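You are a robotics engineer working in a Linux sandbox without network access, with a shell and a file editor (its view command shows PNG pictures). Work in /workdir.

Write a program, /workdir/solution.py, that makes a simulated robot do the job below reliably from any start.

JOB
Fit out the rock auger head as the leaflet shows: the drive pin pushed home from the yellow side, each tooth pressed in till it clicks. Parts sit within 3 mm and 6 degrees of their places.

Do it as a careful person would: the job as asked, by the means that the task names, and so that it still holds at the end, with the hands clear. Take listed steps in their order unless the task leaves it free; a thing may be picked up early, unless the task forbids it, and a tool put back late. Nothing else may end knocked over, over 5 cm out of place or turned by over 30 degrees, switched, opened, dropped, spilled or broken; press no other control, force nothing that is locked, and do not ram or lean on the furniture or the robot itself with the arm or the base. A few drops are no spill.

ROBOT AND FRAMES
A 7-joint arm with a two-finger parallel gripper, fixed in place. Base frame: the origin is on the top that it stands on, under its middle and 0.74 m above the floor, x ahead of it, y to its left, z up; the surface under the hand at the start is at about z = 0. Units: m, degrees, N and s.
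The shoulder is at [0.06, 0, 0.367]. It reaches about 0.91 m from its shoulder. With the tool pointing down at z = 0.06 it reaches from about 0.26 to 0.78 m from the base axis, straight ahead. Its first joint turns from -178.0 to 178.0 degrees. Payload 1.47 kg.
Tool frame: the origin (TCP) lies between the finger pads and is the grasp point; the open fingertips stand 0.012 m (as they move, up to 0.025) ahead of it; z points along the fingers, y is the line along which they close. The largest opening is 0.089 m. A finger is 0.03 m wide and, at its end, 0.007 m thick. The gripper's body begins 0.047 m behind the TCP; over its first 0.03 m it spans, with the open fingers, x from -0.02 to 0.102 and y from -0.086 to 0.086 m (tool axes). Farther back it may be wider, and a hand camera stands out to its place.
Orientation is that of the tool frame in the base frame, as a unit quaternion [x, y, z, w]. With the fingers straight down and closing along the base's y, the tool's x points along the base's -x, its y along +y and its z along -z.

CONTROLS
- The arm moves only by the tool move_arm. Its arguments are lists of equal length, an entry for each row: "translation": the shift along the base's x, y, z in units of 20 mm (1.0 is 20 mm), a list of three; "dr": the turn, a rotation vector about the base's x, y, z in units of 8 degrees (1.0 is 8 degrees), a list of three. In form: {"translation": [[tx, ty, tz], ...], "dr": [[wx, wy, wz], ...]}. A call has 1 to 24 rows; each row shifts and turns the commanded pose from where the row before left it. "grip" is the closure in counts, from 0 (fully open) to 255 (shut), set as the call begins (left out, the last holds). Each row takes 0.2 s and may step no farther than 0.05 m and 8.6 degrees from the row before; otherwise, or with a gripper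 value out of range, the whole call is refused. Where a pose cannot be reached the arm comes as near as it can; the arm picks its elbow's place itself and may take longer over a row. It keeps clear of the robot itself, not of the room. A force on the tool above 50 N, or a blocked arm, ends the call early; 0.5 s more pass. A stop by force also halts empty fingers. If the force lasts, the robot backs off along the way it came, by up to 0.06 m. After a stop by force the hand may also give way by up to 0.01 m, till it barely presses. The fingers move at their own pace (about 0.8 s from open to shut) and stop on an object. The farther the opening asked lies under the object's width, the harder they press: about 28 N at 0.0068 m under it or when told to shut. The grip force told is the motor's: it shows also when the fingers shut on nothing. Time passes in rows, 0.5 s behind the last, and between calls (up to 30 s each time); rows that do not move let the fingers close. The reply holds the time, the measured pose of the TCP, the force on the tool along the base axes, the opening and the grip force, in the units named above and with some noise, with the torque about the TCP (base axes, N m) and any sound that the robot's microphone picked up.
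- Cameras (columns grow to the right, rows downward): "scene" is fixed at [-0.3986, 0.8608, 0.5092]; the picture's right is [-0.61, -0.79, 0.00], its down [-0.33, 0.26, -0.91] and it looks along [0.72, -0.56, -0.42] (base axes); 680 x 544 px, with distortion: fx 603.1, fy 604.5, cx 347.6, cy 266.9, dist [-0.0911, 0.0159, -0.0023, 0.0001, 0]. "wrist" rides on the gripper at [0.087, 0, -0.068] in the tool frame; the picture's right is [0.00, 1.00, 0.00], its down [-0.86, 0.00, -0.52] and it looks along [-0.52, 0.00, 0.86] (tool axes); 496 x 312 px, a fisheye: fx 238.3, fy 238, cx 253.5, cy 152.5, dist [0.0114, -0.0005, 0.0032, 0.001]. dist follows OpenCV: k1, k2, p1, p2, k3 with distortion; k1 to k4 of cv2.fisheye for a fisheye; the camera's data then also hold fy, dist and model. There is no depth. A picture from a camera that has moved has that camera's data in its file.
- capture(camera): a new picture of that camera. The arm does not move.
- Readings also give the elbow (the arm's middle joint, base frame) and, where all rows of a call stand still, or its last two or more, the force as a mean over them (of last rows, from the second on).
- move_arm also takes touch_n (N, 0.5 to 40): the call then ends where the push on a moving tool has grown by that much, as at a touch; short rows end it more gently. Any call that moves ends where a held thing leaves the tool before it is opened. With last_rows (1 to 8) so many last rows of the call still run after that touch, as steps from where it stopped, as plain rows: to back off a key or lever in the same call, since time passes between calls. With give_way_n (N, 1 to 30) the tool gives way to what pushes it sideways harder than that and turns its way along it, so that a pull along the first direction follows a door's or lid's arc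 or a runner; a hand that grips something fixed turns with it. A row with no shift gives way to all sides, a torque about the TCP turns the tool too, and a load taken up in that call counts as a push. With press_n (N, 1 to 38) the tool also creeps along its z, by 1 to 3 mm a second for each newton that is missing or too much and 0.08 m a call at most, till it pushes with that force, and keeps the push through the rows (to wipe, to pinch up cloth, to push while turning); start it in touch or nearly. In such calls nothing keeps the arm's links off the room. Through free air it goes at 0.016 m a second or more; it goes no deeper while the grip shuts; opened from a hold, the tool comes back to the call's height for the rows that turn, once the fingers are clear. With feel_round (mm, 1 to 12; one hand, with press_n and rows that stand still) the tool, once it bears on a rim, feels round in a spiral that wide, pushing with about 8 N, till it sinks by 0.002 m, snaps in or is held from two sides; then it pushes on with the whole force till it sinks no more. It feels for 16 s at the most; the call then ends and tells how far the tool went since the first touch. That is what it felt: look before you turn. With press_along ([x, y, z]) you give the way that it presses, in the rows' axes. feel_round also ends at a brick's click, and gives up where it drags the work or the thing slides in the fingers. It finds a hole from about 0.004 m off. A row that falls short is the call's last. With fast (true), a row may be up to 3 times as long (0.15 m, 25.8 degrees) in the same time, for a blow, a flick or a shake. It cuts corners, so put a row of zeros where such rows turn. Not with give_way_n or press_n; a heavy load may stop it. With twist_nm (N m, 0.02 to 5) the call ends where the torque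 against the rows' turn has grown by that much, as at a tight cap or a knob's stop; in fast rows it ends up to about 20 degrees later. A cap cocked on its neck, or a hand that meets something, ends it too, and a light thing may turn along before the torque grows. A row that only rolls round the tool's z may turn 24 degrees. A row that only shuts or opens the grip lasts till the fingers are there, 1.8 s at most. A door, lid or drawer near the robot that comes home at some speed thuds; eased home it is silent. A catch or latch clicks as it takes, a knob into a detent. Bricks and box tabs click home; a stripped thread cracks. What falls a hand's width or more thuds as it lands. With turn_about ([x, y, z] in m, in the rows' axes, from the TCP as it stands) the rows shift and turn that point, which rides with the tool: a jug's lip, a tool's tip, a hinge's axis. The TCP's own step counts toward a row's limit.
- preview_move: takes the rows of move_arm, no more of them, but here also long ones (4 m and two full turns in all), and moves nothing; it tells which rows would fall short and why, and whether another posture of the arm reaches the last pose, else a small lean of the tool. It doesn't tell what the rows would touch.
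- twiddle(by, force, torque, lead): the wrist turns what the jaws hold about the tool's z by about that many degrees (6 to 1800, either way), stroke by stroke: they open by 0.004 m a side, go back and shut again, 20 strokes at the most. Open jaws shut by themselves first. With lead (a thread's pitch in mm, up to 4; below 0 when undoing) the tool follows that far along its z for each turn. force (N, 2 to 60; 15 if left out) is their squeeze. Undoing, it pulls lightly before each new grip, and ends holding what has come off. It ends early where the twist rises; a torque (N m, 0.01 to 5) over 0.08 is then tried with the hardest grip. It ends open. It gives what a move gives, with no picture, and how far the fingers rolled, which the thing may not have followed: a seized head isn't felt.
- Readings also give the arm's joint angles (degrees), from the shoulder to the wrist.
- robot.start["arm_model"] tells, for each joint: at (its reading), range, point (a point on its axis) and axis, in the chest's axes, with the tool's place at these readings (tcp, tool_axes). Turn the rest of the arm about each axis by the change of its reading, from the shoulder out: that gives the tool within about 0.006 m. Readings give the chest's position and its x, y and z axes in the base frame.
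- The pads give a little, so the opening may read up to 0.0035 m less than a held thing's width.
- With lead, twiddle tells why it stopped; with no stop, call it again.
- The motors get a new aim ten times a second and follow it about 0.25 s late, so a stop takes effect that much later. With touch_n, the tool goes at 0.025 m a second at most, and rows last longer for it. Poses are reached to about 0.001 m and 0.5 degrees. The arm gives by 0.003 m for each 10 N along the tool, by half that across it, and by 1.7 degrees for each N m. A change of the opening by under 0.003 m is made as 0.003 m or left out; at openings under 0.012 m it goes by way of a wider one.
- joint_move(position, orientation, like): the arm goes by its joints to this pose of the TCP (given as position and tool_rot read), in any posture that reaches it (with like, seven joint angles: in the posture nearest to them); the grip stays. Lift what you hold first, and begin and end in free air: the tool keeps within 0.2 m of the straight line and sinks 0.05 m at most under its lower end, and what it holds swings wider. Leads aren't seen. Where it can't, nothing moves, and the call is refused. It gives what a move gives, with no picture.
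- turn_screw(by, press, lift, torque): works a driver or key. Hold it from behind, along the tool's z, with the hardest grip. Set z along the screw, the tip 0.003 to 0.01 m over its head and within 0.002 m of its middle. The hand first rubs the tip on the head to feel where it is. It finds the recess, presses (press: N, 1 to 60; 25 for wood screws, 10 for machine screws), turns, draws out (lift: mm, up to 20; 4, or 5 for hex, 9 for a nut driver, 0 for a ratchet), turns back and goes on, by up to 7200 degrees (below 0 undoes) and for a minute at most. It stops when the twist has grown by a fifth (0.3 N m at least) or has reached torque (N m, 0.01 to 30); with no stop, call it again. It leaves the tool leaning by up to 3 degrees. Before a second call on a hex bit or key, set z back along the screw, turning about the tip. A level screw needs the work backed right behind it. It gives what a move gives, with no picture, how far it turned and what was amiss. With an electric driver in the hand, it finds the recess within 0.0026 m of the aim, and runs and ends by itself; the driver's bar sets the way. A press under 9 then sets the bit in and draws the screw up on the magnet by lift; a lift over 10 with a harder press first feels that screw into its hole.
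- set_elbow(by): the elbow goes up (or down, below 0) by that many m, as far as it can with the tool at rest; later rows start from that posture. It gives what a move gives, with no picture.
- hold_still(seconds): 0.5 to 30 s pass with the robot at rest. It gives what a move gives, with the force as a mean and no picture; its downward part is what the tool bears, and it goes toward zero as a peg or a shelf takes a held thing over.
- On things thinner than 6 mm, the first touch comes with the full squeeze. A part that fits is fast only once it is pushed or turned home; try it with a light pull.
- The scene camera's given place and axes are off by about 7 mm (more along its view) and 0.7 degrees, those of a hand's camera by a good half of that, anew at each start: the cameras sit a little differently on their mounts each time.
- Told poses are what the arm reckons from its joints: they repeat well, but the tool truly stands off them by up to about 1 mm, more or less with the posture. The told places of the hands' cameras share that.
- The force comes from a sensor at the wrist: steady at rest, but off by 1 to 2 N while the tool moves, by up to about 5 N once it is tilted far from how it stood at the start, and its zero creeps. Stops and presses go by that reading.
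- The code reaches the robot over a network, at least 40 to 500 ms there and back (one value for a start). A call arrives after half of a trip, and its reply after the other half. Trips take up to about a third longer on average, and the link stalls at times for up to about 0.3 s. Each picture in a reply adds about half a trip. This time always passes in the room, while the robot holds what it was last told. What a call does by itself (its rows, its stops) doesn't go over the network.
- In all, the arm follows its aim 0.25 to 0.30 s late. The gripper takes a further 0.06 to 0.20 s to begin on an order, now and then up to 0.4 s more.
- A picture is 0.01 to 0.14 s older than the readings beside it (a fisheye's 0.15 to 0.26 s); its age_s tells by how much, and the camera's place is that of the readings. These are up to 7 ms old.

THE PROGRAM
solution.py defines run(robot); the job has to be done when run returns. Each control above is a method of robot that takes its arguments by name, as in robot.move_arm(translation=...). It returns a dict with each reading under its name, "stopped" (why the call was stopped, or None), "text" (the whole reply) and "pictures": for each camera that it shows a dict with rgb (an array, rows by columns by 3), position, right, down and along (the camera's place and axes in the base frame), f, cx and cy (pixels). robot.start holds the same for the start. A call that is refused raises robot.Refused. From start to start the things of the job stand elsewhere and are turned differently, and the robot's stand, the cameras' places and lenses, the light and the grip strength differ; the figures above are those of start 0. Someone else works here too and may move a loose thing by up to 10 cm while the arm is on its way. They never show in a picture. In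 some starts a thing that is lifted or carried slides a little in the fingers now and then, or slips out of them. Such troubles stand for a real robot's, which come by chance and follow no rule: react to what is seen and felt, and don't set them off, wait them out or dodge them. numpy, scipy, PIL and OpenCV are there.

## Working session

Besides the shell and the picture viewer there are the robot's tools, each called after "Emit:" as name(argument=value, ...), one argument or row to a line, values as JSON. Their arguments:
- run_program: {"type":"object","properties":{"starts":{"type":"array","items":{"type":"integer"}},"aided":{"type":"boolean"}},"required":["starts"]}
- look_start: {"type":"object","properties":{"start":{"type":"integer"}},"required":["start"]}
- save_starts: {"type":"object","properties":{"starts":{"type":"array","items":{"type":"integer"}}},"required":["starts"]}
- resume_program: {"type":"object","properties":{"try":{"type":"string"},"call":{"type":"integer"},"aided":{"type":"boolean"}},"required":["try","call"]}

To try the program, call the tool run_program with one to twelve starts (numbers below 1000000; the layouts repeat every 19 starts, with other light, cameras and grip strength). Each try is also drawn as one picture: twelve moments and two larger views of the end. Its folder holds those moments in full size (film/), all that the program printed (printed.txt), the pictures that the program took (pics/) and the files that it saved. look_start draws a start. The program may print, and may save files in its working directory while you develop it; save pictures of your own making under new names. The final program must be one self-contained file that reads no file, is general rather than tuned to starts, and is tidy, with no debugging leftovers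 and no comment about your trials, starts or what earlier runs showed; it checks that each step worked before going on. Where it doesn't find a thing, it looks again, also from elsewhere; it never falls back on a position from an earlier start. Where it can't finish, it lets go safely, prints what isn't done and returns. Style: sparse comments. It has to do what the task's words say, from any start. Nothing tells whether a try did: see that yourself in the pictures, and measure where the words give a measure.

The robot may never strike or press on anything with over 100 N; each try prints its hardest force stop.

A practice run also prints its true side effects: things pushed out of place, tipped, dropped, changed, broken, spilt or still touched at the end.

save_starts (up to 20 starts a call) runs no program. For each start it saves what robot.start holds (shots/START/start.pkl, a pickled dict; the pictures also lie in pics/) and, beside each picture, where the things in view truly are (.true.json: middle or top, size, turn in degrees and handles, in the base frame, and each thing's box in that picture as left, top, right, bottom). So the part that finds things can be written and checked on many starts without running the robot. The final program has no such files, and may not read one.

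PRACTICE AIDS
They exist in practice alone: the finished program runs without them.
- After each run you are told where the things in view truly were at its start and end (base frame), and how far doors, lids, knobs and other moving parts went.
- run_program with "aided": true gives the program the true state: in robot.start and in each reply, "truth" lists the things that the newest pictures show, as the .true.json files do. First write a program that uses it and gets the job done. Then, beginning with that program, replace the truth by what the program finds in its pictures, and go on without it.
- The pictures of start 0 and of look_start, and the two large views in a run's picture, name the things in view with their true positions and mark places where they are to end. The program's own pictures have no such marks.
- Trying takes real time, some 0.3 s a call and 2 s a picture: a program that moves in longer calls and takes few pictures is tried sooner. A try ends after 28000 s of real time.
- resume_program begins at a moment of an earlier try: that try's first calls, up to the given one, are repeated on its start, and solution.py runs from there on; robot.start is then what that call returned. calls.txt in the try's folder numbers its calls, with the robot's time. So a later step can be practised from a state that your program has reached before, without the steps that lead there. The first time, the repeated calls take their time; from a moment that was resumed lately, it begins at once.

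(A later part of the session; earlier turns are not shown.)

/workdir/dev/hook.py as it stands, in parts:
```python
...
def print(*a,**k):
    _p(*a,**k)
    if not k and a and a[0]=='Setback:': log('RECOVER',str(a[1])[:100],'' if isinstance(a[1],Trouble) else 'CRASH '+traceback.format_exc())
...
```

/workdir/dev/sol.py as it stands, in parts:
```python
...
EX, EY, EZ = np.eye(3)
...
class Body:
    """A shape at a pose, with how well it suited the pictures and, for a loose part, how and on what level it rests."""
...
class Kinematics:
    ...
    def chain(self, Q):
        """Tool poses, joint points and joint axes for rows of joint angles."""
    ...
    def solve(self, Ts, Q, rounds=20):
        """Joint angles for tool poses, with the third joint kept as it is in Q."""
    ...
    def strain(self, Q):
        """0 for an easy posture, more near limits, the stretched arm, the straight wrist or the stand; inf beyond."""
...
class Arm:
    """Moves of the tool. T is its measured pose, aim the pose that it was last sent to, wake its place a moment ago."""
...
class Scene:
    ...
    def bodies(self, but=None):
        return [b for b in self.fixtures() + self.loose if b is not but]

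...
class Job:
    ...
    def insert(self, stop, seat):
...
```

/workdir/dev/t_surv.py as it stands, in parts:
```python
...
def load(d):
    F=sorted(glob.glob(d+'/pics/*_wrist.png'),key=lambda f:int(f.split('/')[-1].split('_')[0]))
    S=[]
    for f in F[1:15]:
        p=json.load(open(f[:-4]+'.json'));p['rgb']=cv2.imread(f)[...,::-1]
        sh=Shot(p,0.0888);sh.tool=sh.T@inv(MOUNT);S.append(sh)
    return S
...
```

```bash
cd /workdir; cat src/p7_plan*; cat dev/hook.py; ls dev; ls runs | tail -30
```

```text
# ---------------------------------------------------------------- choosing grips

DEPTHS = {'collar': 0.048, 'pilot': 0.038, 'pin': 0.042, 'sleeve': 0.028, 'tooth': 0.026}
SEATS = {'collar': [pose(0.092 * EZ)], 'pilot': [pose(0.102 * EZ)], 'pin': [pose([-0.023, 0, 0.124]) @ turned(EY, 90)],
         'sleeve': [T @ pose(-0.028 * EZ) for T in POCKETS], 'tooth': [T @ pose(-0.017 * EZ) for T in POCKETS]}
# Where a part can be pinched: height on its axis and width (mm). The first is the one for fitting it.
HANDLES = {'collar': [(5, 56)], 'pilot': [(32, 38)], 'pin': [(52, 16), (33, 9), (20, 9)], 'sleeve': [(32.5, 34), (14, 23)],
           'tooth': [(42, 25), (29, 28), (17, 15), (7, 15)]}
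# For fitting: the hand's lean from the part's axis, the fingertips' leading corner (across and along, mm), and a cost.
LEANS = {'collar': [(0, 15, 1.8, 0), (12, 9, 1.8, 0.6), (24, 6, 1.6, 1.2)],
         'pilot': [(0, 15, 21, 0), (15, 15, 18, 0.2), (23, 13, 20, 0.3), (30, 12, 15, 0.4),
                   (45, 8, 12, 0.7), (60, 0, 10, 1)],
         'pin': [(90, -5, 44, 0.2), (78, 0.8, 44, 0)],
         'sleeve': [(0, 15, 29, 0), (15, 10, 28.5, 0.3), (30, 7, 28.8, 0.7), (45, 4, 28.8, 1.2), (60, 1, 28.8, 1.5)],
         'tooth': [(0, 15, 33.5, 0), (35, 13.5, 28.5, 0.3), (45, 10.5, 29, 0), (60, 4.5, 33, 0.2), (75, -2.5, 33.5, 0.6)]}
# The same for pushing on a part's end with the fingertips.
PUSHES = {'collar': [(0, 15, 10, 0), (10, 8, 9, 0.6)], 'pilot': [(0, 15, 86, 0)],
          'pin': [(75, -3, 62, 0.1), (60, -2, 62, 0), (45, -1, 62, 0), (25, 0, 62, 0)],
          'sleeve': [(0, 15, 37, 0), (15, 12, 37, 0.5)], 'tooth': [(0, 15, 74, 0), (12, 14.7, 71, 0.6)]}
# For setting down: tilt and roll at rest, a further tilt from which the part falls to that, and a cost.
LAYS = {'collar': [(0, 0, 0, 0)], 'pilot': [(0, 0, 0, 0), (90, 0, 0, 1), (90, 90, 0, 1)],
        'pin': [(86, 0, 0, 0), (86, 0, 25, 1)], 'sleeve': [(0, 0, 0, 0), (79, 0, 0, 1), (79, 0, 18, 1.4), (79, 0, 35, 2)],
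        'tooth': [(93, 0, 0, 0), (93, 0, -25, 1.5)]}
HOVER, ALOFT = 0.014, 0.003


class Grip:
    """A tool pose in the part's frame, in all the rolls round the part's axis that come to the same."""

    def __init__(self, kind, G, width, cost=0.0):
        step = {'pilot': 180, 'pin': 90}.get(kind, 10)
        self.rolls = np.array([turned(EZ, roll) for roll in range(0, 360, step)]) @ G
        self.width, self.cost = width, cost


def variants(kind, G, width, cost):
    return [Grip(kind, turned(EZ, roll) @ G @ turned(EZ, flip), width, cost)
            for roll in (0, 90)[:1 + (kind == 'pilot')] for flip in (0, 180)[:1 + (G[2, 2] > -0.999)]]


def leaning_grips(kind, leans, width, aside=0.0):
    corner = pose([-0.015, 0, tip_reach(width)], DOWN)
    return [grip for lean, across, height, cost in leans
            for grip in variants(kind, pose([across * MM, aside, height * MM]) @ turned(EY, lean) @ corner, width, cost)]


def fitting_grips(kind):
    return leaning_grips(kind, LEANS[kind], HANDLES[kind][0][1] * MM)


def pushing_grips(kind):
    return leaning_grips(kind, PUSHES[kind], 0.038 * (kind == 'collar'), 0.003 * (kind in ('pilot', 'tooth')))


def squared(G):
    """The grip as the closing fingers leave it: the part midway between the pads and square to them."""
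    P = inv(G)
    height = -P[:3, 3] @ P[:3, 2]
    R = swing(P[:3, 2], P[:3, 2] * [1, 0, 1]) @ P[:3, :3]
    R = swing(max((*R.T[:2], *-R.T[:2]), key=lambda face: face[1]), EY) @ R
    return inv(pose((P[:3, 3] + height * P[:3, 2]) * [1, 0, 1] - height * R[:, 2], R))


def lean_cost(Ts):
    return (np.arccos(-Ts[:, 2, 2].clip(-1, 1)) / 1.1) ** 2


def laying_cost(kind, grip):
    """The least that it costs to set a part down from this grip."""
    best = 4.0
    for tilt, roll, more, cost in LAYS[kind]:
        Ts = resting(kind, tilt + more, roll) @ grip.rolls
        clear = apply(Ts, Hand.at(grip.width + 0.008).corners)[..., 2].min(1) > 0
        best = np.min(cost + 0.5 * lean_cost(Ts[clear]), initial=best)
    return best


@functools.lru_cache(None)
def carrying_grips(kind):
    grips, part = [], Body(kind, np.eye(4))
    depths = {'pilot': (4, 13), 'pin': (-2, 3.5, 6)}.get(kind, (3.5, 8, 13))
    for (z, width), lean, side, depth in itertools.product(HANDLES[kind], range(0, 181, 15), (0, -9, 9), depths):
        G = pose(z * MM * EZ) @ turned(EY, lean) @ pose([side * MM, 0, tip_reach(width * MM) - depth * MM], DOWN)
        if (depth > 0 or width == 16) and hand_room(G[None], width * MM, [part], table=False)[0] > -0.0004:
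            cost = abs(side) / 25 + 0.6 * (depth < 5) + abs(z - part.middle[2] / MM) / 35
            for twist in (0, -12, 12) if kind in ('pilot', 'pin') else (0,):
                grips += variants(kind, turned(EZ, twist) @ G, width * MM, cost + abs(twist) / 10)
    for grip in grips:
        grip.cost += laying_cost(kind, grip)
    return grips


def along(T, way, step=0.008):
    """Poses from T through the shifts of a way."""
    stops = np.vstack([np.zeros(3), way])
    shifts = np.vstack([np.linspace(a, b, int(np.linalg.norm(b - a) / step) + 2)[1:] for a, b in zip(stops, stops[1:])])
    return shifted(np.tile(T, (len(shifts), 1, 1)), shifts)


class Stop:
    """One end of a carry: the part there, the grip G, the tool pose T, the opening, the ways out empty and loaded."""

    def __init__(self, part, G, width, cost):
        self.part, self.G, self.T, self.width, self.cost = part, G, part.T @ G, width, cost
        self.opening = self.stroke = self.rest = None
        self.ways, self.postures = {}, {}

    def path(self, name):
        return [shifted(self.T, shift) for shift in self.ways[name]]


def cheapest(stops):
    return min(filter(None, stops), key=lambda stop: stop.cost, default=None)


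class Planner:
    def __init__(self, arm, scene):
        self.kin, self.scene = arm.kin, scene
        self.failed, self.patience = [], 5

    def candidates(self, part, grips, bodies):
        """The grips on a part that the arm reaches and that seem free, the easiest first."""
        G = np.concatenate([grip.rolls for grip in grips])
        widths, cost = np.array([(grip.width, grip.cost) for grip in grips for _ in grip.rolls]).T
        Ts = part.T @ G
        ok = Ts[:, 2, 2] < -0.15
        for T in self.failed:
            ok &= (np.abs(Ts - T) * [1, 1, 1, 8]).max((1, 2)) > 0.2
        for width in set(widths):
            i = np.flatnonzero(ok & (widths == width))
            if len(i):
                ok[i] = apply(Ts[i], Hand.at(width).corners)[..., 2].min(1) > 0.0012
            i = i[ok[i]]
            if len(i):
                ok[i] = clearance(Ts[i], Hand.at(width + 0.007).corners, bodies, far=0.002) > 0
        cost[~ok] = np.inf
        if ok.any():
            cost[ok] += self.kin.reach(Ts[ok, None], bodies)[1] + lean_cost(Ts[ok])
        return [Stop(part, G[i], widths[i], cost[i]) for i in np.argsort(cost) if np.isfinite(cost[i])]

    def take_way(self, stop, name, way, bodies):
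        """Notes the way in the stop if the arm can follow it."""
        Q, strain = self.kin.reach(np.array([[stop.T, shifted(stop.T, way[-1] / 2), shifted(stop.T, way[-1])]]), bodies)
        if np.isfinite(strain[0]):
            stop.ways[name], stop.postures[name] = way, Q[0, -1]
        return np.isfinite(strain[0])

    def on_table(self, stop, bodies):
        """Finds the opening and the ways in and out for a grip on a resting part; returns what they cost."""
        T, part = stop.T, stop.part
        gaps = [(gap, hand_room(T[None], stop.width + gap, bodies, 0.012, False)[0]) for gap in (0.018, 0.012, 0.008)
                if hand_room(T[None], stop.width + gap, [part])[0] > 0.001]
        gap, room = max(gaps, key=lambda g: min(g[0] / 2, g[1] - 0.001), default=(0, 0))
        if room < 0.0015:
            return np.inf
        stop.opening, back = stop.width + gap, -T[:3, 2]
        asides = [unit((T[:3, 3] - p) * [1, 1, 0]) for p in (self.scene.head.T[:3, 3], 0.05 * EX)]
        ways = [[0.08 * unit(back + EZ)], [0.08 * back], [0.08 * EZ], [0.03 * back, 0.03 * back + 0.06 * EZ]]
        ways += [[0.005 * EZ, 0.008 * EZ + d * v, 0.08 * EZ + d * v] for v in asides for d in (0.02, 0.04)]
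        ways += [[0.08 * unit(back + 0.5 * v)] for v in asides] + [[0.06 * back - 0.02 * asides[1]], [0.05 * back]]
        load = apply(inv(stop.G), part.shape.points)
        leeway = max(0, 0.005 - clearance(T[None], load, bodies, far=0.012, table=False)[0])
        best = {'empty': 0, 'loaded': 0}
        for way in ways:
            Ts = along(T, way)
            free = hand_room(Ts, stop.opening, bodies, 0.012, False).min()
            if free < min(best.values()) + 0.0012:
                continue
            rooms = {'empty': free * (hand_room(Ts, stop.opening, [part], table=False).min() > 0.001),
                     'loaded': min(free, clearance(Ts, load, bodies, far=0.012, table=False).min() + leeway)}
            for name, value in rooms.items():
                if value > best[name] + 0.0012 and self.take_way(stop, name, way, bodies):
                    best[name] = value
            if min(best.values()) > max(min(room, 0.006) - 0.0012, 0):
                break
        least = min(room, gap / 2, 0.007, *best.values())
        return 2 * (1 - least / 0.007) ** 2 if least > 0 else np.inf

    def in_seat(self, stop, bodies):
        """The same for a part in its seat."""
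        T, axis = stop.T, stop.part.axis
        stop.opening, way = stop.width + 0.009, [(DEPTHS[stop.part.kind] + HOVER) * axis]
        if min(hand_room(T[None], w, bodies)[0] for w in (stop.width, stop.opening)) < 0.0003:
            return np.inf
        room = hand_room(along(shifted(T, 0.005 * axis), way), stop.opening, bodies, 0.012).min()
        if room > 0.002 and self.take_way(stop, 'loaded', way, bodies):
            back = -T[:3, 2]
            for way in ([0.06 * unit(axis + back)], [0.06 * back], [0.06 * axis], [0.01 * axis, 0.01 * axis + 0.05 * EZ]):
                if hand_room(along(T, way), stop.opening, bodies + [stop.part]).min() > 0.002:
                    if self.take_way(stop, 'empty', way, bodies):
                        return 2 * (1 - min(room, 0.006) / 0.006) ** 2
        return np.inf

    def best_stop(self, part, grips, seated=False, limit=np.inf, skip=()):
        bodies, best = [b for b in self.scene.bodies(part) if b not in skip] + FIXED, None
        for stop in self.candidates(part, grips, bodies)[:150]:
            if stop.cost >= limit:
                break
            stop.cost += (self.in_seat if seated else self.on_table)(stop, bodies)
            if stop.cost < limit:
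                best, limit = stop, stop.cost - 0.05
        return best

    def direct(self, parts, seats, limit):
        """The cheapest first stop from which a single grip takes one of the parts to one of the seats."""
        best = None
        for grip in sorted(fitting_grips(parts[0].kind), key=lambda g: g.cost):
            pick = cheapest(self.best_stop(part, [grip], False, limit) for part in parts)
            put = pick and cheapest(self.best_stop(seat, [grip], True, limit - pick.cost + grip.cost) for seat in seats)
            if put:
                best, limit = pick, pick.cost + put.cost - grip.cost - 0.05
        return best

    def pick(self, kind, seats):
        """A stop for taking up a part to fit it or to lay it anew, else for making room round it."""
        parts = [p for p in self.scene.loose if p.kind == kind]
        stop = self.direct(parts, seats, 2.0) or cheapest(self.best_stop(p, carrying_grips(kind)) for p in parts)
        for part in parts:
            stop = stop or self.make_room(part)
        if not stop:
            self.failed.clear()
            self.scene.loose.remove(parts[0])
            self.patience -= 1
            raise (Trouble if self.patience else Stuck)('no grip on the %s can be reached' % NAMES[kind])
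        return stop

    def make_room(self, part):
        """A stop for taking away a neighbour that bars the grips on a part, or for sweeping the part out."""
        spans = {p: np.linalg.norm(p.middle - part.middle) for p in self.scene.loose if p.kind != part.kind}
        near = [p for p in sorted(spans, key=spans.get) if spans[p] < 0.13]
        neighbour = next(filter(None, (self.best_stop(p, carrying_grips(p.kind)) for p in near)), None)
        if neighbour and self.best_stop(part, carrying_grips(part.kind), skip=near):
            return neighbour
        return self.sweep(part) or neighbour

    def sweep(self, part):
        """A stop behind a part, for pushing it out of a tight place with the shut fingers."""
        bodies, P, strokes = self.scene.bodies(part) + FIXED, apply(part.T, part.shape.points), []
        for stroke in (spin(EZ * a) @ [length, 0, 0] for a in range(0, 360, 20) for length in (0.08, 0.04)):
            room = clearance(along(part.T, [stroke]), part.shape.points, bodies, far=0.08, table=False)
            if room.min() > -0.002:
                stretch = abs(np.linalg.norm(part.middle + stroke - 0.06 * EX) - 0.5)
                strokes.append((0.2 * stretch - room[-1], len(strokes), stroke))
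        grips = leaning_grips('tip', [(lean, 0, 0, 0) for lean in range(10, 81, 10)], 0.0)
        for (_, _, stroke), aside in itertools.product(sorted(strokes), (0, -0.016, 0.016)):
            ahead = unit(stroke)
            spot = part.middle - ahead * (((part.middle - P) @ ahead).max() + 0.018) + aside * np.cross(EZ, ahead)
            for stop in self.candidates(Body(part.kind, pose([*spot[:2], 0.003])), grips, bodies + [part])[:40]:
                back = -stop.T[:3, 2]
                for way in ([0.06 * back], [0.04 * unit(back * [1, 1, 0]), 0.1 * unit(back * [1, 1, 0.5])]):
                    if (hand_room(along(stop.T, [stroke, *(stroke + way)]), 0.0, bodies).min() > 0.0015
                            and hand_room(along(stop.T, way), 0.0, bodies + [part]).min() > 0.0015
                            and self.take_way(stop, 'empty', way, bodies)):
                        stop.part, stop.stroke = part, stroke
                        return stop

    def put(self, grip, seats):
        """The best stop, with its seat, for fitting a held part; it may have to be let go a little short."""
        for short in (0, 0.003, 0.006):
            stops = [(self.best_stop(Body(seat.kind, shifted(seat.T, short * seat.axis)), [grip], True, 3.5), seat)
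                     for seat in seats]
            if any(stop for stop, _ in stops):
                return min((pair for pair in stops if pair[0]), key=lambda pair: pair[0].cost)
        return None, None

    def places(self):
        """Free places on the table, the best first."""
        X = self.scene.ground
        room = np.min([b.distance(X + z * EZ, 0.12) for b in self.scene.bodies() + FIXED for z in (0.01, 0.08)], 0)
        cost = 12 * (0.12 - room) + 4 * np.abs(np.linalg.norm(X - 0.06 * EX, axis=1) - 0.5)
        chosen = []
        for i in np.argsort(cost):
            if room[i] > 0.05 and len(chosen) < 4 and all(np.linalg.norm(X[i] - p) > 0.08 for p in chosen):
                chosen.append(X[i])
        return chosen

    def set_down(self, part, grip, seats):
        """A stop just over the table that leaves a held part easier to fit; its rest is the part as it then lies."""
        fallback = None
        for place in self.places():
            puts, outward = [], np.degrees(np.arctan2(place[1], place[0] - 0.06))
            for tilt, roll, more, cost in LAYS[part.kind]:
                for heading in (180, 135, -135, 90, -90) if tilt or part.kind == 'pilot' else (0,):
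                    at = pose(place) @ turned(EZ, outward + heading)
                    goal = Body(part.kind, shifted(at @ resting(part.kind, tilt + more, roll), ALOFT * EZ))
                    put = self.best_stop(goal, [grip])
                    if put:
                        put.rest = Body(part.kind, at @ resting(part.kind, tilt, roll))
                        puts.append((put.cost + cost, len(puts), put))
            for _, _, put in sorted(puts):
                if not seats or self.direct([put.rest], seats, 1.8):
                    return put
                fallback = fallback or put
        return fallback



# ---- dev hooks
import pickle, time, traceback
LOG=[];JOB=[None];_out=open('log.txt','w');TRUTH=[None]
np.set_printoptions(precision=2,suppress=True,linewidth=200)
def log(*a):
    print('%6.1f'%(JOB[0].arm.reply['time_s'] if JOB[0] else 0),*a,file=_out,flush=True)
def wrap(cls,name,after=None,before=None):
    f=getattr(cls,name)
    def g(self,*a,**k):
        st=before(self,*a,**k) if before else None
        r=f(self,*a,**k)
        if after: after(self,r,st,*a,**k)
        return r
    setattr(cls,name,g)
def _shot(self,s,st):
    j=JOB[0]
    LOG.append(dict(raw=np.clip(s.raw+.5,0,255).astype(np.uint8),told=s.tool@self.mount,T=s.T,tool=s.tool,opening=s.opening,gain=self.gain,t=self.arm.reply['time_s'],
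      bodies=[(b.kind,b.T.copy()) for b in self.bodies()],nfit=len(self.fitted),held=j and j.held and (j.held.kind,j.G.copy()),truth=TRUTH[0]))
wrap(Scene,'shoot',_shot)
def sid(): return '#%d'%(len(LOG)-1)
def _init(self,r,st,robot):
    JOB[0]=self
wrap(Job,'__init__',_init)
def _note(self,r,st,reply):
    if reply.get('heard'): log('   HEARD',reply['heard'])
    if reply.get('stopped') and 'as much as was asked' not in reply['stopped']: log('   STOPPED',reply['stopped'][:110],self.T[:3,3],self.opening)
wrap(Arm,'note',_note)
REF=[None]
def rel():
    a=JOB[0].arm
    if REF[0] is None: return ''
    T,S=REF[0];R=S[:3,:3]
    return 'p%s r%s F%s w%.1f'%(np.round((a.T[:3,3]-T[:3,3])@R*1e3,1),np.round(spin_of(a.T[:3,:3]@T[:3,:3].T)@R,1),np.round(np.array(a.reply['ft_force'])@R,0),a.opening*1e3)
def _hs(self,r,st,shot): 
    HS[0]=r;log('   head shift',r*1e3)
HS=[np.zeros(3)];wrap(Job,'head_shift',_hs)
def _touch_b(self,poses,force=4,step=0.003):
    if CUR[0] is not None and force==4: REF[0]=(shifted(poses[-1],CUR[0][1]*CUR[0][0].axis),CUR[0][0].T)
wrap(Arm,'touch',lambda self,r,st,*a,**k: log('   touch',r,rel()) if CUR[0] is not None else (log('   touch',a[1:],r,'%.1f'%(1e3*apart(self.T,a[0][-1])[0])) if r else None),_touch_b)
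wrap(Arm,'press',lambda self,r,st,d,f,s,**k: log('   press',f,'feel' if 'feel_round' in k else '',rel()))
CUR=[None]
def _ins(self,stop,seat): CUR[0]=(seat,0.003);REF[0]=None;log('INSERT',seat.kind,self.seats.index(seat),'cost %.1f short %.0f'%(stop.cost,1e3*np.linalg.norm(seat.middle-stop.part.middle)))
def _clr(self,*a,**k):
    if len(a)>2: log('   home',a[-1].home)
    CUR[0]=None
wrap(Job,'insert',_clr,_ins)
def _dh(self,seat): CUR[0]=(seat,0.006);REF[0]=None;log('DRIVE',seat.kind,self.seats.index(seat))
wrap(Job,'drive_home',_clr,_dh)
wrap(Job,'recover',None,lambda self:_clr(self))
_p=print
def print(*a,**k):
    _p(*a,**k)
    if not k and a and a[0]=='Setback:': log('RECOVER',str(a[1])[:100],'' if isinstance(a[1],Trouble) else 'CRASH '+traceback.format_exc())
def _ap_b(self,stop):
    log('PICK',stop.part.kind,stop.part.middle,'lean %d%s w%.0f cost %.1f'%(round(angle(-stop.G[:3,2],EZ)),'ts'[int(stop.G[2,0]<-1e-6)],stop.width*1e3,stop.cost));return stop.part.T
wrap(Job,'approach',lambda self,r,T,stop: log('   looked',sid(),r,'%.1fmm %.1fdeg'%(apart(T,stop.part.T)[0]*1e3,apart(T,stop.part.T)[1]),'' if stop.part in self.scene.loose else 'GONE',len(self.scene.loose)),_ap_b)
def _lh(self,r,G):
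    E=inv(self.G)@G;m=self.held.shape.middle
    LOG[-1]['G']=self.G.copy();LOG[-1]['G0']=G
    log('   in hand',sid(),np.round((apply(inv(self.G),m)-apply(inv(G),m))*1e3,1),np.round(spin_of(E[:3,:3]),1),'%.2f %d w%.1f'%(self.held.share,self.held.count,self.arm.opening*1e3))
wrap(Job,'look_in_hand',_lh,lambda self:self.G)
wrap(Job,'set_down',None,lambda self,stop: log('SETDOWN',stop and (stop.part.middle,round(stop.cost,1))))
wrap(Job,'abandon',None,lambda self: log('ABANDON'))
wrap(Scene,'examine',lambda self,r,st,*a: log('   examined',a,sid(),[(p.middle,round(angle(p.axis,EZ))) for p in r]))
_w=Job.work
def _work(self):
    try: _w(self)
    except Exception: log('CRASH',traceback.format_exc());raise
Job.work=_work
wrap(Scene,'standing_out',lambda self,r,st,seat,shots: log('   standing',seat.kind,sid(),None if r is None else '%.1f'%(r*1e3)))
wrap(Scene,'survey',lambda self,r,st: log('SURVEY',len(self.loose)))
wrap(Scene,'search',lambda self,r,st,*a: log('SEARCHED',a,r,sid(),[(p.middle,round(angle(p.axis,EZ))) for p in self.loose if p.kind==a[0]]))
_run=run
def run(robot):
    cap=robot.capture
    class R:
        def __getattr__(s,n): return getattr(robot,n)
        def capture(s,**k):
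            r=cap(**k);TRUTH[0]=r.get('truth');return r
    try: _run(R())
    finally:
        j=JOB[0];log('END',j.unfinished(),'cpu %.0f'%time.process_time())
        pickle.dump(dict(shots=LOG,head=j.scene.head and j.scene.head.T,fix=j.scene.fix),open('log.pkl','wb'))
wrap(Job,'sweep',None,lambda self,stop: log('SWEEP',stop.part.kind,stop.part.middle,stop.stroke,'lean %d'%angle(stop.T[:3,2],-EZ)))
def _sp_b(self,q,T,bodies,load):
    Q=np.linspace(self.q,q,17);P=self.kin.chain(Q)[0][:,:3,3];d=P-P[0];r=self.room(Q,bodies,load)
    return self.q.copy(),self.reply['time_s'],d[np.linalg.norm(d,axis=1).argmax()]*1e3,r[0]*1e3,r.min()*1e3
wrap(Arm,'set_posture',lambda self,r,st,q,T,b,load: log('   POSTURE','load' if load is not None else '',np.round(q-st[0]),'left %.0f'%np.abs(self.q-q).max(),'%.1fs'%(self.reply['time_s']-st[1]),'one-step swerve',np.round(st[2]),'room %.0f->%.0f'%st[3:]),_sp_b)
_fh=face_holes
def face_holes(p,shots,others):
    T,v=p.T,p.vote;_fh(p,shots,others);log('   holes %.1f -> %.1f'%(v,p.vote),'FLIP' if p.T is not T else '')
ROUTES=[]
def _rt(self,Q,st,goal,bodies,load):
    if load is not None:
        ROUTES.append(dict(q=self.q.copy(),T=self.T.copy(),opening=self.opening,goal=goal,bodies=[(b.kind,b.T.copy()) for b in bodies],load=load,Q=Q,kind=JOB[0].held.kind))
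        pickle.dump(dict(routes=ROUTES,start={k:self.robot.start[k] for k in ('arm_model','chest position')}),open('routes.pkl','wb'))
wrap(Arm,'route',_rt)
base0.py
build.sh
case9.pkl
ctx.sh
data.py
fit.py
fix.pkl
fx.pkl
geo.py
head1.py
head2.py
heads.pkl
holes.pkl
hook.py
inh.pkl
lg.sh
mk.sh
mk_inh.py
nogrip.pkl
parts.pkl
run_survey.py
run_x1.py
run_x2.py
sol.py
sol_new.py
t_a.py
t_b.py
t_ba.py
t_c.py
t_cal.py
t_case.py
t_close.py
t_close2.py
t_dbg.py
t_err.py
t_fix.py
t_hand.py
t_head.py
t_holes.py
t_holes2.py
t_holes_data.py
t_inh.py
t_inh0.py
t_inh2.py
t_insp.py
t_look.py
t_moved.py
t_nogrip.py
t_nogrip2.py
t_nudge.py
t_parts.py
t_plan.py
t_plan2.py
t_plan3.py
t_push.py
t_rec.py
t_route.py
t_route2.py
t_route3.py
t_route4.py
t_slide.py
t_slips.py
t_stand.py
t_surv.py
t_tr.py
t_v.py
t_why.py
topv.py
view.py
x_drop.py
x_head1.npy
x_head2.npy
018_start1012
018_start1013
018_start1014
018_start1015
018_start1016
018_start1017
018_start1018
018_start1019
018_start1020
018_start1021
018_start1022
018_start1023
019_start1014
019_start1015
019_start1020
019_start1023
020_start1014
020_start1015
020_start1020
020_start2
021_start2001
021_start2002
021_start2003
021_start2004
021_start2005
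021_start2006
021_start2007
021_start2008
021_start2009
021_start2010
```

```bash
cd /workdir/dev; cat > t_low.py <<'E'
import pickle,glob,sys,time
import numpy as np
from sol import *
import sol
np.set_printoptions(precision=2,suppress=True,linewidth=200)
def cases():
    for f in sorted(glob.glob('../runs/02*_start*/routes.pkl')):
        d=pickle.load(open(f,'rb'));kin=Kinematics(d['start'])
        for k,r in enumerate(d['routes']):
            a=Arm.__new__(Arm);a.kin=kin;a.q=r['q'];a.T=r['T'];a.opening=r['opening']
            yield f.split('/')[2][4:],k,a,r,[Body(kd,T) for kd,T in r['bodies']]
def stats(a,Q,bodies):
    T=a.kin.chain(np.vstack([a.q,Q]))[0];P=T[:,:3,3]
    dt=np.array([max(d/.02,an/7.5)*.2 for d,an in map(apart,T,T[1:])])
    head=[b for b in bodies if b.kind=='head'][0]
    r=np.linalg.norm((P[1:]-head.middle)[:,:2],axis=1)
    return dt.sum(),P[0,2],P[-1,2],P[:,2].max(),dt[P[1:,2]>.19].sum(),dt[r<.12].sum(),(dt*P[1:,2]).sum()
if __name__=='__main__':
    S=[]
    for n,k,a,r,b in cases():
        s=stats(a,r['Q'],b);S.append(s)
        if s[3]>max(s[1],s[2])+0.03: print(n,k,r['kind'],np.array(s))
    S=np.array(S);print(len(S),S.mean(0))
E
python3 t_low.py
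```

```text
start2001 0 collar [3.49 0.1  0.18 0.21 0.91 1.53 0.56]
start2001 5 sleeve [4.49 0.14 0.18 0.25 3.67 2.66 1.  ]
start2001 6 sleeve [5.47 0.13 0.19 0.25 4.46 2.25 1.24]
start2001 8 tooth [6.28 0.11 0.2  0.32 5.43 2.67 1.68]
start2001 10 tooth [4.5  0.11 0.2  0.25 3.63 2.19 0.98]
start2001 11 tooth [9.12 0.11 0.11 0.25 6.6  2.39 1.98]
start2001 13 tooth [8.59 0.11 0.12 0.32 6.72 2.5  2.24]
start2002 0 collar [4.54 0.1  0.18 0.21 1.57 1.56 0.79]
start2002 4 sleeve [4.5  0.13 0.18 0.25 3.69 3.47 1.  ]
start2002 5 sleeve [5.63 0.13 0.18 0.32 4.86 3.87 1.49]
start2002 7 tooth [5.76 0.11 0.2  0.25 4.65 2.55 1.27]
start2002 8 tooth [4.65 0.11 0.2  0.25 3.73 1.79 1.01]
start2002 9 tooth [7.01 0.11 0.12 0.17 0.   0.   1.09]
start2002 11 tooth [5.92 0.11 0.12 0.25 3.86 2.42 1.25]
start2002 12 tooth [9.85 0.11 0.2  0.32 9.08 5.85 2.87]
start2003 0 collar [2.4  0.1  0.18 0.21 0.84 1.49 0.42]
start2003 4 sleeve [4.54 0.13 0.18 0.25 3.63 2.33 1.  ]
start2003 8 tooth [3.88 0.1  0.11 0.15 0.   0.   0.54]
start2003 9 tooth [5.39 0.1  0.2  0.32 3.23 2.6  1.08]
start2003 10 tooth [10.55  0.11  0.11  0.46  8.48  2.44  3.3 ]
start2003 12 tooth [10.11  0.11  0.11  0.36  7.9   0.    2.54]
start2004 0 collar [2.46 0.1  0.18 0.21 1.04 1.35 0.44]
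start2004 4 sleeve [3.72 0.13 0.18 0.25 2.84 2.87 0.82]
start2004 5 sleeve [5.82 0.13 0.18 0.25 4.8  3.33 1.32]
start2004 7 tooth [7.25 0.11 0.2  0.25 5.85 3.94 1.64]
start2004 9 tooth [5.21 0.1  0.2  0.25 4.18 1.83 1.16]
start2004 10 tooth [6.41 0.1  0.11 0.18 0.   0.33 0.99]
start2004 11 tooth [4.28 0.11 0.2  0.32 2.98 1.69 0.96]
start2004 12 tooth [8.38 0.11 0.12 0.31 6.54 2.52 2.13]
start2004 13 tooth [9.41 0.11 0.2  0.27 8.69 4.74 2.36]
start2005 0 collar [5.48 0.1  0.18 0.21 1.76 2.19 0.92]
start2005 1 pilot [7.83 0.13 0.21 0.31 7.16 7.16 2.12]
start2005 3 sleeve [3.95 0.14 0.19 0.22 3.34 2.13 0.82]
start2005 5 sleeve [6.67 0.13 0.19 0.31 5.61 1.97 1.76]
start2005 6 sleeve [6.72 0.14 0.19 0.3  5.06 2.75 1.62]
start2005 7 tooth [5.83 0.11 0.2  0.25 3.59 2.85 1.15]
start2005 9 tooth [6.84 0.11 0.2  0.25 5.53 3.75 1.53]
start2005 13 tooth [4.65 0.11 0.2  0.25 3.69 2.05 1.01]
start2006 0 collar [5.09 0.1  0.18 0.33 3.99 2.43 1.25]
start2006 1 pilot [6.23 0.1  0.2  0.31 5.43 3.98 1.55]
start2006 4 sleeve [6.15 0.13 0.18 0.25 5.49 3.98 1.41]
start2006 6 sleeve [6.28 0.13 0.18 0.32 5.44 3.36 1.69]
start2006 7 tooth [6.31 0.1  0.2  0.32 5.48 3.65 1.69]
start2007 0 collar [2.41 0.1  0.18 0.21 0.9  1.41 0.42]
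start2007 7 sleeve [4.68 0.12 0.19 0.25 3.67 2.09 1.02]
start2007 10 tooth [7.09 0.11 0.2  0.33 6.01 3.22 1.93]
start2007 11 tooth [5.51 0.11 0.2  0.25 4.19 0.88 1.17]
start2007 12 tooth [7.89 0.1  0.2  0.25 7.15 5.17 1.86]
start2008 0 collar [4.39 0.1  0.18 0.21 1.32 1.49 0.73]
start2008 1 collar [4.14 0.1  0.18 0.21 1.2  2.16 0.68]
start2008 2 pilot [3.99 0.11 0.19 0.25 2.94 2.74 0.82]
start2008 6 sleeve [4.95 0.14 0.19 0.26 3.95 3.86 1.12]
start2008 7 sleeve [6.37 0.14 0.19 0.31 5.28 2.76 1.68]
start2008 9 sleeve [5.18 0.11 0.19 0.25 4.04 2.24 1.11]
start2008 10 tooth [5.68 0.1  0.2  0.25 4.72 2.46 1.28]
start2008 13 tooth [5.84 0.11 0.2  0.25 4.61 1.97 1.32]
start2008 14 tooth [8.03 0.11 0.12 0.4  6.58 0.   2.38]
start2008 15 tooth [6.56 0.1  0.2  0.32 5.17 2.71 1.66]
start2009 0 collar [2.52 0.1  0.18 0.21 1.01 1.28 0.45]
start2009 4 sleeve [4.98 0.14 0.19 0.26 4.07 2.42 1.13]
start2009 5 sleeve [4.03 0.14 0.19 0.25 3.1  2.29 0.9 ]
start2009 6 sleeve [9.13 0.14 0.19 0.32 8.04 4.88 2.55]
start2009 7 tooth [7.81 0.11 0.2  0.26 7.08 2.7  1.88]
start2009 8 tooth [4.06 0.11 0.2  0.25 3.34 1.32 0.89]
start2009 10 tooth [5.88 0.11 0.12 0.25 4.15 2.13 1.25]
start2010 0 collar [2.72 0.1  0.18 0.21 1.26 1.3  0.49]
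start2010 4 sleeve [4.2  0.13 0.18 0.25 3.2  2.57 0.93]
start2010 5 sleeve [7.34 0.13 0.18 0.4  6.57 4.21 2.3 ]
start2010 6 sleeve [4.22 0.13 0.18 0.25 3.5  3.94 0.96]
start2010 8 tooth [5.07 0.11 0.2  0.25 3.65 0.92 1.04]
start2010 9 tooth [4.91 0.11 0.2  0.25 4.17 2.5  1.07]
start2010 11 tooth [4.65 0.11 0.2  0.25 3.92 0.87 1.04]
start2010 13 tooth [12.85  0.11  0.2   0.45 11.77  2.99  4.25]
137 [4.84 0.12 0.18 0.23 2.78 1.67 1.01]
```

```bash
cd /workdir/dev; cat t_slips.py; python3 t_slips.py 2>&1 | tail -70
```

```text
from data import *
import re,os
rows=[]
for d in sorted(glob.glob('/workdir/runs/01[3-9]_*')+glob.glob('/workdir/runs/02*')):
    if not os.path.exists(d+'/log.pkl') or '/015_' in d: continue
    log=pickle.load(open(d+'/log.pkl','rb'));H=log['head'];kind=None;phase=None;t0=0
    for l in open(d+'/log.txt'):
        m=re.search(r'PICK (\w+)',l)
        if m: kind=m.group(1);phase='lift'
        if 'INSERT' in l or 'SETDOWN' in l: phase=l.split()[1];t0=float(l.split()[0])
        m=re.search(r'STOPPED.*left the tool.*?\[(.*?)\]',l)
        if m:
            t=float(l.split()[0]);p=np.array(m.group(1).split(),float)
            def places(shots): return [np.array(x['centre']) for s in shots for x in s['truth'] or [] if KIND.get(x['name'])==kind]
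            before=places([s for s in log['shots'] if s['t']<t-1]);after=places([s for s in log['shots'] if t<s['t']<t+120])
            new=[a for a in after if min(np.linalg.norm(a-b) for b in before)>0.006]
            q=apply(inv(H),p)
            rows.append((p[2],os.path.basename(d),kind,phase,'%.1fs'%(t-t0) if phase!='lift' else '','head-frame',np.round(q[:2],2),'went %.2f'%np.linalg.norm((new[0]-p)[:2]) if new else None,'z %.2f'%new[0][2] if new else ''))
for r in sorted(rows,key=lambda r:r[0]): print(*r)
print(len(rows))
0.05 014_start5 tooth SETDOWN 10.4s head-frame [0.19 0.13] went 0.01 z 0.01
0.05 021_start2010 collar lift  head-frame [ 0.01 -0.21] went 0.00 z 0.09
0.06 013_start0 tooth lift  head-frame [ 0.23 -0.13] went 0.00 z 0.09
0.06 017_start190 pin lift  head-frame [0.2  0.12] went 0.02 z 0.01
0.06 020_start1015 tooth lift  head-frame [0.02 0.16] went 0.03 z 0.01
0.06 021_start2008 tooth lift  head-frame [ 0.29 -0.03] went 0.02 z 0.01
0.07 014_start1 tooth lift  head-frame [0.16 0.08] went 0.02 z 0.01
0.07 016_start14 collar lift  head-frame [ 0.06 -0.18] went 0.01 z 0.08
0.07 017_start230 tooth lift  head-frame [0.19 0.11] went 0.01 z 0.01
0.08 016_start15 sleeve lift  head-frame [-0.12 -0.07] went 0.01 z 0.10
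0.08 019_start1015 tooth lift  head-frame [ 0.13 -0.22] went 0.01 z 0.09
0.09 013_start0 sleeve lift  head-frame [ 0.09 -0.34] went 0.03 z 0.01
0.09 016_start14 tooth lift  head-frame [-0.08  0.36] went 0.02 z 0.01
0.09 016_start14 tooth lift  head-frame [-0.05  0.16] went 0.05 z 0.01
0.09 019_start1020 pin SETDOWN 5.9s head-frame [ 0.27 -0.01] went 0.15 z 0.01
0.09 020_start1020 pin lift  head-frame [ 0.32 -0.09] went 0.02 z 0.01
0.09 021_start2007 sleeve lift  head-frame [ 0.19 -0.14] went 0.08 z 0.09
0.1 014_start1 tooth lift  head-frame [ 0.18 -0.15] went 0.02 z 0.01
0.1 019_start1023 tooth lift  head-frame [0.13 0.1 ] went 0.04 z 0.01
0.1 021_start2008 sleeve lift  head-frame [ 0.01 -0.28] went 0.03 z 0.01
0.1 021_start2008 tooth lift  head-frame [0.29 0.15] went 0.01 z 0.01
0.11 013_start0 tooth lift  head-frame [-0.02  0.36] went 0.02 z 0.01
0.11 014_start5 tooth lift  head-frame [0.19 0.17] went 0.02 z 0.01
0.11 016_start17 sleeve lift  head-frame [-0.09 -0.32] went 0.02 z 0.01
0.11 016_start17 tooth lift  head-frame [0.17 0.1 ] went 0.05 z 0.01
0.11 017_start250 sleeve lift  head-frame [-0.02 -0.3 ] went 0.03 z 0.01
0.11 021_start2007 sleeve lift  head-frame [ 0.29 -0.16] went 0.03 z 0.01
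0.12 017_start190 tooth SETDOWN 3.5s head-frame [0.17 0.09] went 0.02 z 0.01
0.13 013_start1 sleeve lift  head-frame [ 0.14 -0.05] went 0.08 z 0.02
0.13 013_start2 sleeve lift  head-frame [ 0.02 -0.15] went 0.08 z 0.02
0.13 014_start1 collar INSERT 37.2s head-frame [-0.  0.] None 
0.13 014_start7 collar INSERT 35.9s head-frame [0. 0.] None 
0.13 017_start250 pilot lift  head-frame [ 0.2  -0.02] went 0.00 z 0.12
0.13 019_start1015 tooth INSERT 4.5s head-frame [ 0.05 -0.19] went 0.11 z 0.01
0.13 020_start1020 sleeve lift  head-frame [ 0.01 -0.27] went 0.03 z 0.01
0.14 017_start390 sleeve lift  head-frame [-0.21 -0.23] went 0.05 z 0.01
0.16 014_start1 pin INSERT 2.3s head-frame [0.12 0.05] went 0.08 z 0.01
0.16 016_start17 sleeve INSERT 4.3s head-frame [-0.11 -0.27] went 0.06 z 0.02
0.16 017_start190 sleeve INSERT 3.7s head-frame [ 0.11 -0.19] went 0.03 z 0.01
0.16 019_start1020 tooth INSERT 4.1s head-frame [ 0.2  -0.01] went 0.08 z 0.01
0.16 021_start2008 collar INSERT 4.3s head-frame [ 0.22 -0.06] went 0.03 z 0.01
0.16 021_start2010 tooth INSERT 4.3s head-frame [-0.11  0.19] went 0.06 z 0.01
0.17 020_start1020 sleeve INSERT 4.6s head-frame [ 0.27 -0.01] went 0.06 z 0.10
0.17 021_start2007 tooth INSERT 6.2s head-frame [ 0.17 -0.15] went 0.17 z 0.01
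0.19 017_start190 tooth SETDOWN 3.5s head-frame [-0.07  0.17] went 0.15 z 0.01
0.2 013_start3 collar INSERT 4.4s head-frame [ 0.01 -0.14] went 0.04 z 0.01
0.2 016_start14 tooth INSERT 35.7s head-frame [-0.04  0.05] went 0.24 z 0.01
0.21 013_start1 collar INSERT 4.6s head-frame [ 0.01 -0.07] went 0.21 z 0.01
0.21 013_start1 pilot INSERT 19.4s head-frame [-0.  0.] None 
0.21 017_start230 collar INSERT 5.8s head-frame [0.06 0.02] went 0.27 z 0.01
0.21 020_start1020 collar INSERT 5.7s head-frame [ 0.14 -0.01] went 0.06 z 0.02
0.21 021_start2001 tooth SETDOWN 14.2s head-frame [ 0.2  -0.21] went 0.16 z 0.01
0.21 021_start2010 tooth INSERT 6.6s head-frame [-0.07  0.1 ] went 0.18 z 0.01
0.25 013_start2 pilot INSERT 15.0s head-frame [0. 0.] None 
0.25 014_start6 pin INSERT 3.1s head-frame [ 0.07 -0.23] went 0.09 z 0.01
0.26 016_start17 sleeve INSERT 5.7s head-frame [-0.07 -0.21] went 0.34 z 0.01
0.26 020_start2 sleeve INSERT 10.0s head-frame [-0.06  0.02] went 0.33 z 0.01
57
```

```bash
cd /workdir/dev; cat > t_low2.py <<'E'
from t_low import *
from scipy.sparse.csgraph import dijkstra
from scipy.spatial.distance import cdist
def hazard(P,head):
    over=np.clip((0.16-np.linalg.norm((P-head.middle)[...,:2],axis=-1))/0.06,0,1)
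    return (0.3+(P[...,2]/0.1-0.4)**2)*(1+over)
def cost(a,Q,head):
    T=a.kin.chain(np.vstack([a.q,Q]))[0];P=T[:,:3,3]
    dt=np.array([max(d/.02,an/7.5)*.2 for d,an in map(apart,T,T[1:])])
    return (dt*hazard(P[1:],head)).sum()
def steps(a,b): return np.linspace(a, b, int(max(np.abs(b - a) / [2, 2, 2, 2.5, 5, 4, 8])) + 2)[1:]
N=int(sys.argv[1]);ITER=int(sys.argv[2]);L=float(sys.argv[3])
def low(self,goal,bodies,load):
    room = functools.partial(self.room, bodies=bodies, load=load)
    ends=np.array([self.q,goal]);places=self.kin.chain(ends)[0][:,:3,3];er=room(ends)
    def spare(Q):
        P=self.kin.chain(Q)[0][:,:3,3]
        return room(Q)-np.minimum((er-0.001+0.2*cdist(P,places)).min(1),0.025)
    rng=np.random.default_rng(0)
    Q = self.q + rng.uniform(-0.2, 1.2, (N, 1)).clip(0, 1) * (goal - self.q)
    Ts = self.kin.chain(Q)[0]
    Ts[:, :3, 3] = Ts[:, :3, 3] * [1, 1, 0] + rng.normal(0,0.08,(N,3))*[1,1,0]+rng.uniform(0.12,0.26,(N,1))*EZ
    Q,ok=self.kin.solve(Ts,Q)
    Q=Q[ok&np.isfinite(self.kin.strain(Q))]
    Q=np.vstack([ends,Q[spare(Q)>0]])
    Ts=self.kin.chain(Q)[0];P=Ts[:,:3,3]
    turn=np.degrees(np.arccos(((np.einsum('aij,bij->ab',Ts[:,:3,:3],Ts[:,:3,:3])-1)/2).clip(-1,1)))
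    span=np.maximum(cdist(P,P)/0.02,turn/7.5)*0.2
    h=hazard(P,bodies[0])
    W=span*(h[:,None]+h+4*hazard((P[:,None]+P)/2,bodies[0]))/6+0.5
    W[(cdist(P,P)>L)|(cdist(Q,Q,'chebyshev')>100)]=np.inf
    known=set();n=0
    for it in range(ITER):
        d,before=dijkstra(W,indices=0,return_predecessors=True)
        if np.isinf(d[1]): break
        path=[1]
        while path[0]: path.insert(0,before[path[0]])
        for i,j in zip(path[-2::-1],path[::-1]):
            if (i,j) not in known:
                known.add((i,j));n+=1
                if spare(steps(Q[i],Q[j])).min()<0: W[i,j]=np.inf;break
        else:
            return np.vstack([steps(Q[i],Q[j]) for i,j in zip(path,path[1:])]),it,len(path),len(Q)
    return None,it,0,len(Q)
def one(c):
    n,k,a,r,b=c
    t=time.process_time();Q,it,m,nn=low(a,r['goal'],b,r['load']);t=time.process_time()-t
    c0=cost(a,r['Q'],b[0]);c1=cost(a,Q,b[0]) if Q is not None else c0
    s0=stats(a,r['Q'],b);s1=stats(a,Q if Q is not None else r['Q'],b)
    return n,k,r['kind'],c0,c1,Q is not None,t,it,m,nn,s0,s1
if __name__=='__main__':
    import multiprocessing as mp
    with mp.Pool(4) as p: R=p.map(one,list(cases()))
    if len(sys.argv)>4:
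        for r in R: print(*r[:3],'%.1f %.1f %s %.1fs'%r[3:7],*r[7:10],np.array(r[10])[[0,3]],np.array(r[11])[[0,3]])
    A=np.array([r[3:10] for r in R],float);print(A.mean(0),A[:,3].max(),np.minimum(A[:,0],A[:,1]).mean())
    print(np.mean([r[10] for r in R],0),np.mean([r[11] for r in R],0))
E
nproc; export OMP_NUM_THREADS=1 OPENBLAS_NUM_THREADS=1; time python3 t_low2.py 400 60 0.2 v | awk 'NR%3==0 || NR>136'
```

```text
2
start2001 2 pin 5.9 5.1 True 0.5s 0 4 306 [5.78 0.13] [5.37 0.13]
start2001 5 sleeve 28.9 28.9 False 2.0s 59 0 241 [4.49 0.25] [4.49 0.25]
start2001 8 tooth 56.9 11.3 True 1.7s 27 6 199 [6.28 0.32] [5.36 0.21]
start2001 11 tooth 45.6 10.6 True 0.9s 1 7 314 [9.12 0.25] [9.34 0.15]
start2001 14 tooth 15.5 14.4 True 1.5s 17 6 257 [6.16 0.2 ] [7.62 0.2 ]
start2002 2 pin 2.8 2.8 True 0.4s 0 2 238 [1.9  0.15] [1.9  0.15]
start2002 5 sleeve 58.8 12.0 True 1.1s 14 5 214 [5.63 0.32] [4.4  0.19]
start2002 8 tooth 24.1 9.2 True 1.4s 26 4 240 [4.65 0.25] [4.61 0.2 ]
start2002 11 tooth 33.0 6.5 True 1.0s 1 5 271 [5.92 0.25] [5.7  0.14]
start2003 1 pilot 15.8 10.3 True 1.5s 59 3 266 [3.78 0.22] [2.19 0.22]
start2003 4 sleeve 26.6 26.6 False 1.7s 59 0 247 [4.54 0.25] [4.54 0.25]
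start2003 7 tooth 14.5 11.2 True 1.5s 25 5 247 [5.08 0.21] [5.31 0.21]
start2003 10 tooth 140.2 6.6 True 1.0s 10 6 277 [10.55  0.46] [6.11 0.14]
start2003 13 tooth 16.1 13.9 True 1.4s 18 5 233 [5.6 0.2] [5.97 0.2 ]
start2004 2 pin 3.6 2.3 True 1.0s 22 4 252 [1.62 0.17] [1.37 0.15]
start2004 5 sleeve 38.3 12.2 True 0.9s 9 5 217 [5.82 0.25] [5.25 0.2 ]
start2004 8 tooth 5.1 5.0 True 0.9s 0 4 345 [5.28 0.13] [5.28 0.13]
start2004 11 tooth 27.9 10.5 True 2.4s 36 3 188 [4.28 0.32] [2.85 0.22]
start2005 0 collar 17.7 17.7 False 1.6s 59 0 222 [5.48 0.21] [5.48 0.21]
start2005 3 sleeve 19.9 19.9 False 1.5s 59 0 281 [3.95 0.22] [3.95 0.22]
start2005 6 sleeve 48.8 10.2 True 1.1s 21 6 201 [6.72 0.3 ] [4.67 0.19]
start2005 9 tooth 45.0 14.1 True 1.2s 13 5 253 [6.84 0.25] [7.24 0.23]
start2005 12 tooth 5.5 6.4 True 0.6s 0 4 341 [6.56 0.12] [6.56 0.13]
start2006 1 pilot 54.4 54.4 False 1.9s 59 0 166 [6.23 0.31] [6.23 0.31]
start2006 4 sleeve 42.5 9.1 True 0.9s 24 5 260 [6.15 0.25] [5.59 0.19]
start2006 7 tooth 64.9 12.8 True 0.9s 10 5 237 [6.31 0.32] [5.35 0.2 ]
start2006 10 tooth 3.4 3.7 True 0.5s 0 3 329 [3.96 0.12] [3.96 0.13]
start2007 1 pilot 18.3 11.0 True 1.2s 35 4 221 [3.54 0.22] [2.63 0.22]
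start2007 4 sleeve 12.5 8.6 True 0.6s 8 4 304 [4.45 0.18] [4.18 0.18]
start2007 7 sleeve 25.7 25.7 False 1.5s 59 0 280 [4.68 0.25] [4.68 0.25]
start2007 10 tooth 67.9 15.0 True 0.8s 8 6 173 [7.09 0.33] [7.92 0.2 ]
start2008 0 collar 13.0 10.5 True 1.1s 52 4 330 [4.39 0.21] [4.67 0.2 ]
start2008 3 pin 1.4 1.4 True 0.3s 0 2 375 [1.72 0.11] [1.72 0.11]
start2008 6 sleeve 36.6 11.7 True 1.2s 49 5 227 [4.95 0.26] [6.3  0.22]
start2008 9 sleeve 27.1 27.1 False 1.6s 59 0 254 [5.18 0.25] [5.18 0.25]
start2008 12 tooth 1.0 1.0 True 0.6s 0 2 382 [1.16 0.12] [1.16 0.12]
start2008 15 tooth 53.8 13.4 True 1.9s 49 5 238 [6.56 0.32] [6.4  0.23]
start2009 2 pin 3.0 3.0 True 0.5s 0 2 257 [2.01 0.15] [2.01 0.15]
start2009 5 sleeve 25.3 8.6 True 0.6s 8 4 222 [4.03 0.25] [4.39 0.19]
start2009 8 tooth 20.8 20.8 False 2.1s 59 0 271 [4.06 0.25] [4.06 0.25]
start2009 11 tooth 9.7 8.9 True 1.2s 24 3 233 [3.3  0.21] [3.08 0.2 ]
start2010 2 pin 3.6 3.1 True 0.8s 21 3 296 [2.48 0.15] [1.95 0.15]
start2010 5 sleeve 104.6 13.5 True 1.3s 32 5 207 [7.34 0.4 ] [5.23 0.19]
start2010 8 tooth 22.4 8.5 True 1.8s 53 4 274 [5.07 0.25] [4.28 0.2 ]
start2010 11 tooth 21.4 8.5 True 1.5s 36 5 239 [4.65 0.25] [3.41 0.2 ]
start2010 13 tooth 142.7 10.4 True 1.4s 14 5 156 [12.85  0.45] [4.64 0.23]
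[ 26.11  11.61   0.81   1.29  29.02   3.53 258.88] 4.307024569000003 11.586211001496153
[4.84 0.12 0.18 0.23 2.78 1.67 1.01] [4.52 0.12 0.18 0.2  1.02 0.83 0.72]
real	1m31.581s
user	2m54.449s
sys	0m4.137s
```

```bash
cd /workdir/dev; sed -i 's/mp.Pool(4)/mp.Pool(2)/' t_low2.py; export OMP_NUM_THREADS=1 OPENBLAS_NUM_THREADS=1; for p in "400 250 0.2" "400 250 0.13" "300 250 0.16"; do echo $p; python3 t_low2.py $p; done
```

```text
400 250 0.2
[ 26.11   9.6    1.     1.48  36.01   4.39 258.88] 5.325174849 9.568285007676831
[4.84 0.12 0.18 0.23 2.78 1.67 1.01] [4.55 0.12 0.18 0.19 0.72 0.64 0.69]
400 250 0.13
[ 26.11  10.14   0.99   0.93  15.57   5.13 258.88] 2.4499574089999996 10.094999404177505
[4.84 0.12 0.18 0.23 2.78 1.67 1.01] [4.6  0.12 0.18 0.19 0.76 0.69 0.71]
300 250 0.16
[ 26.11   9.74   1.     0.74  16.66   4.74 206.52] 1.6113810799999975 9.665651044352998
[4.84 0.12 0.18 0.23 2.78 1.67 1.01] [4.51 0.12 0.18 0.19 0.77 0.64 0.69]
```

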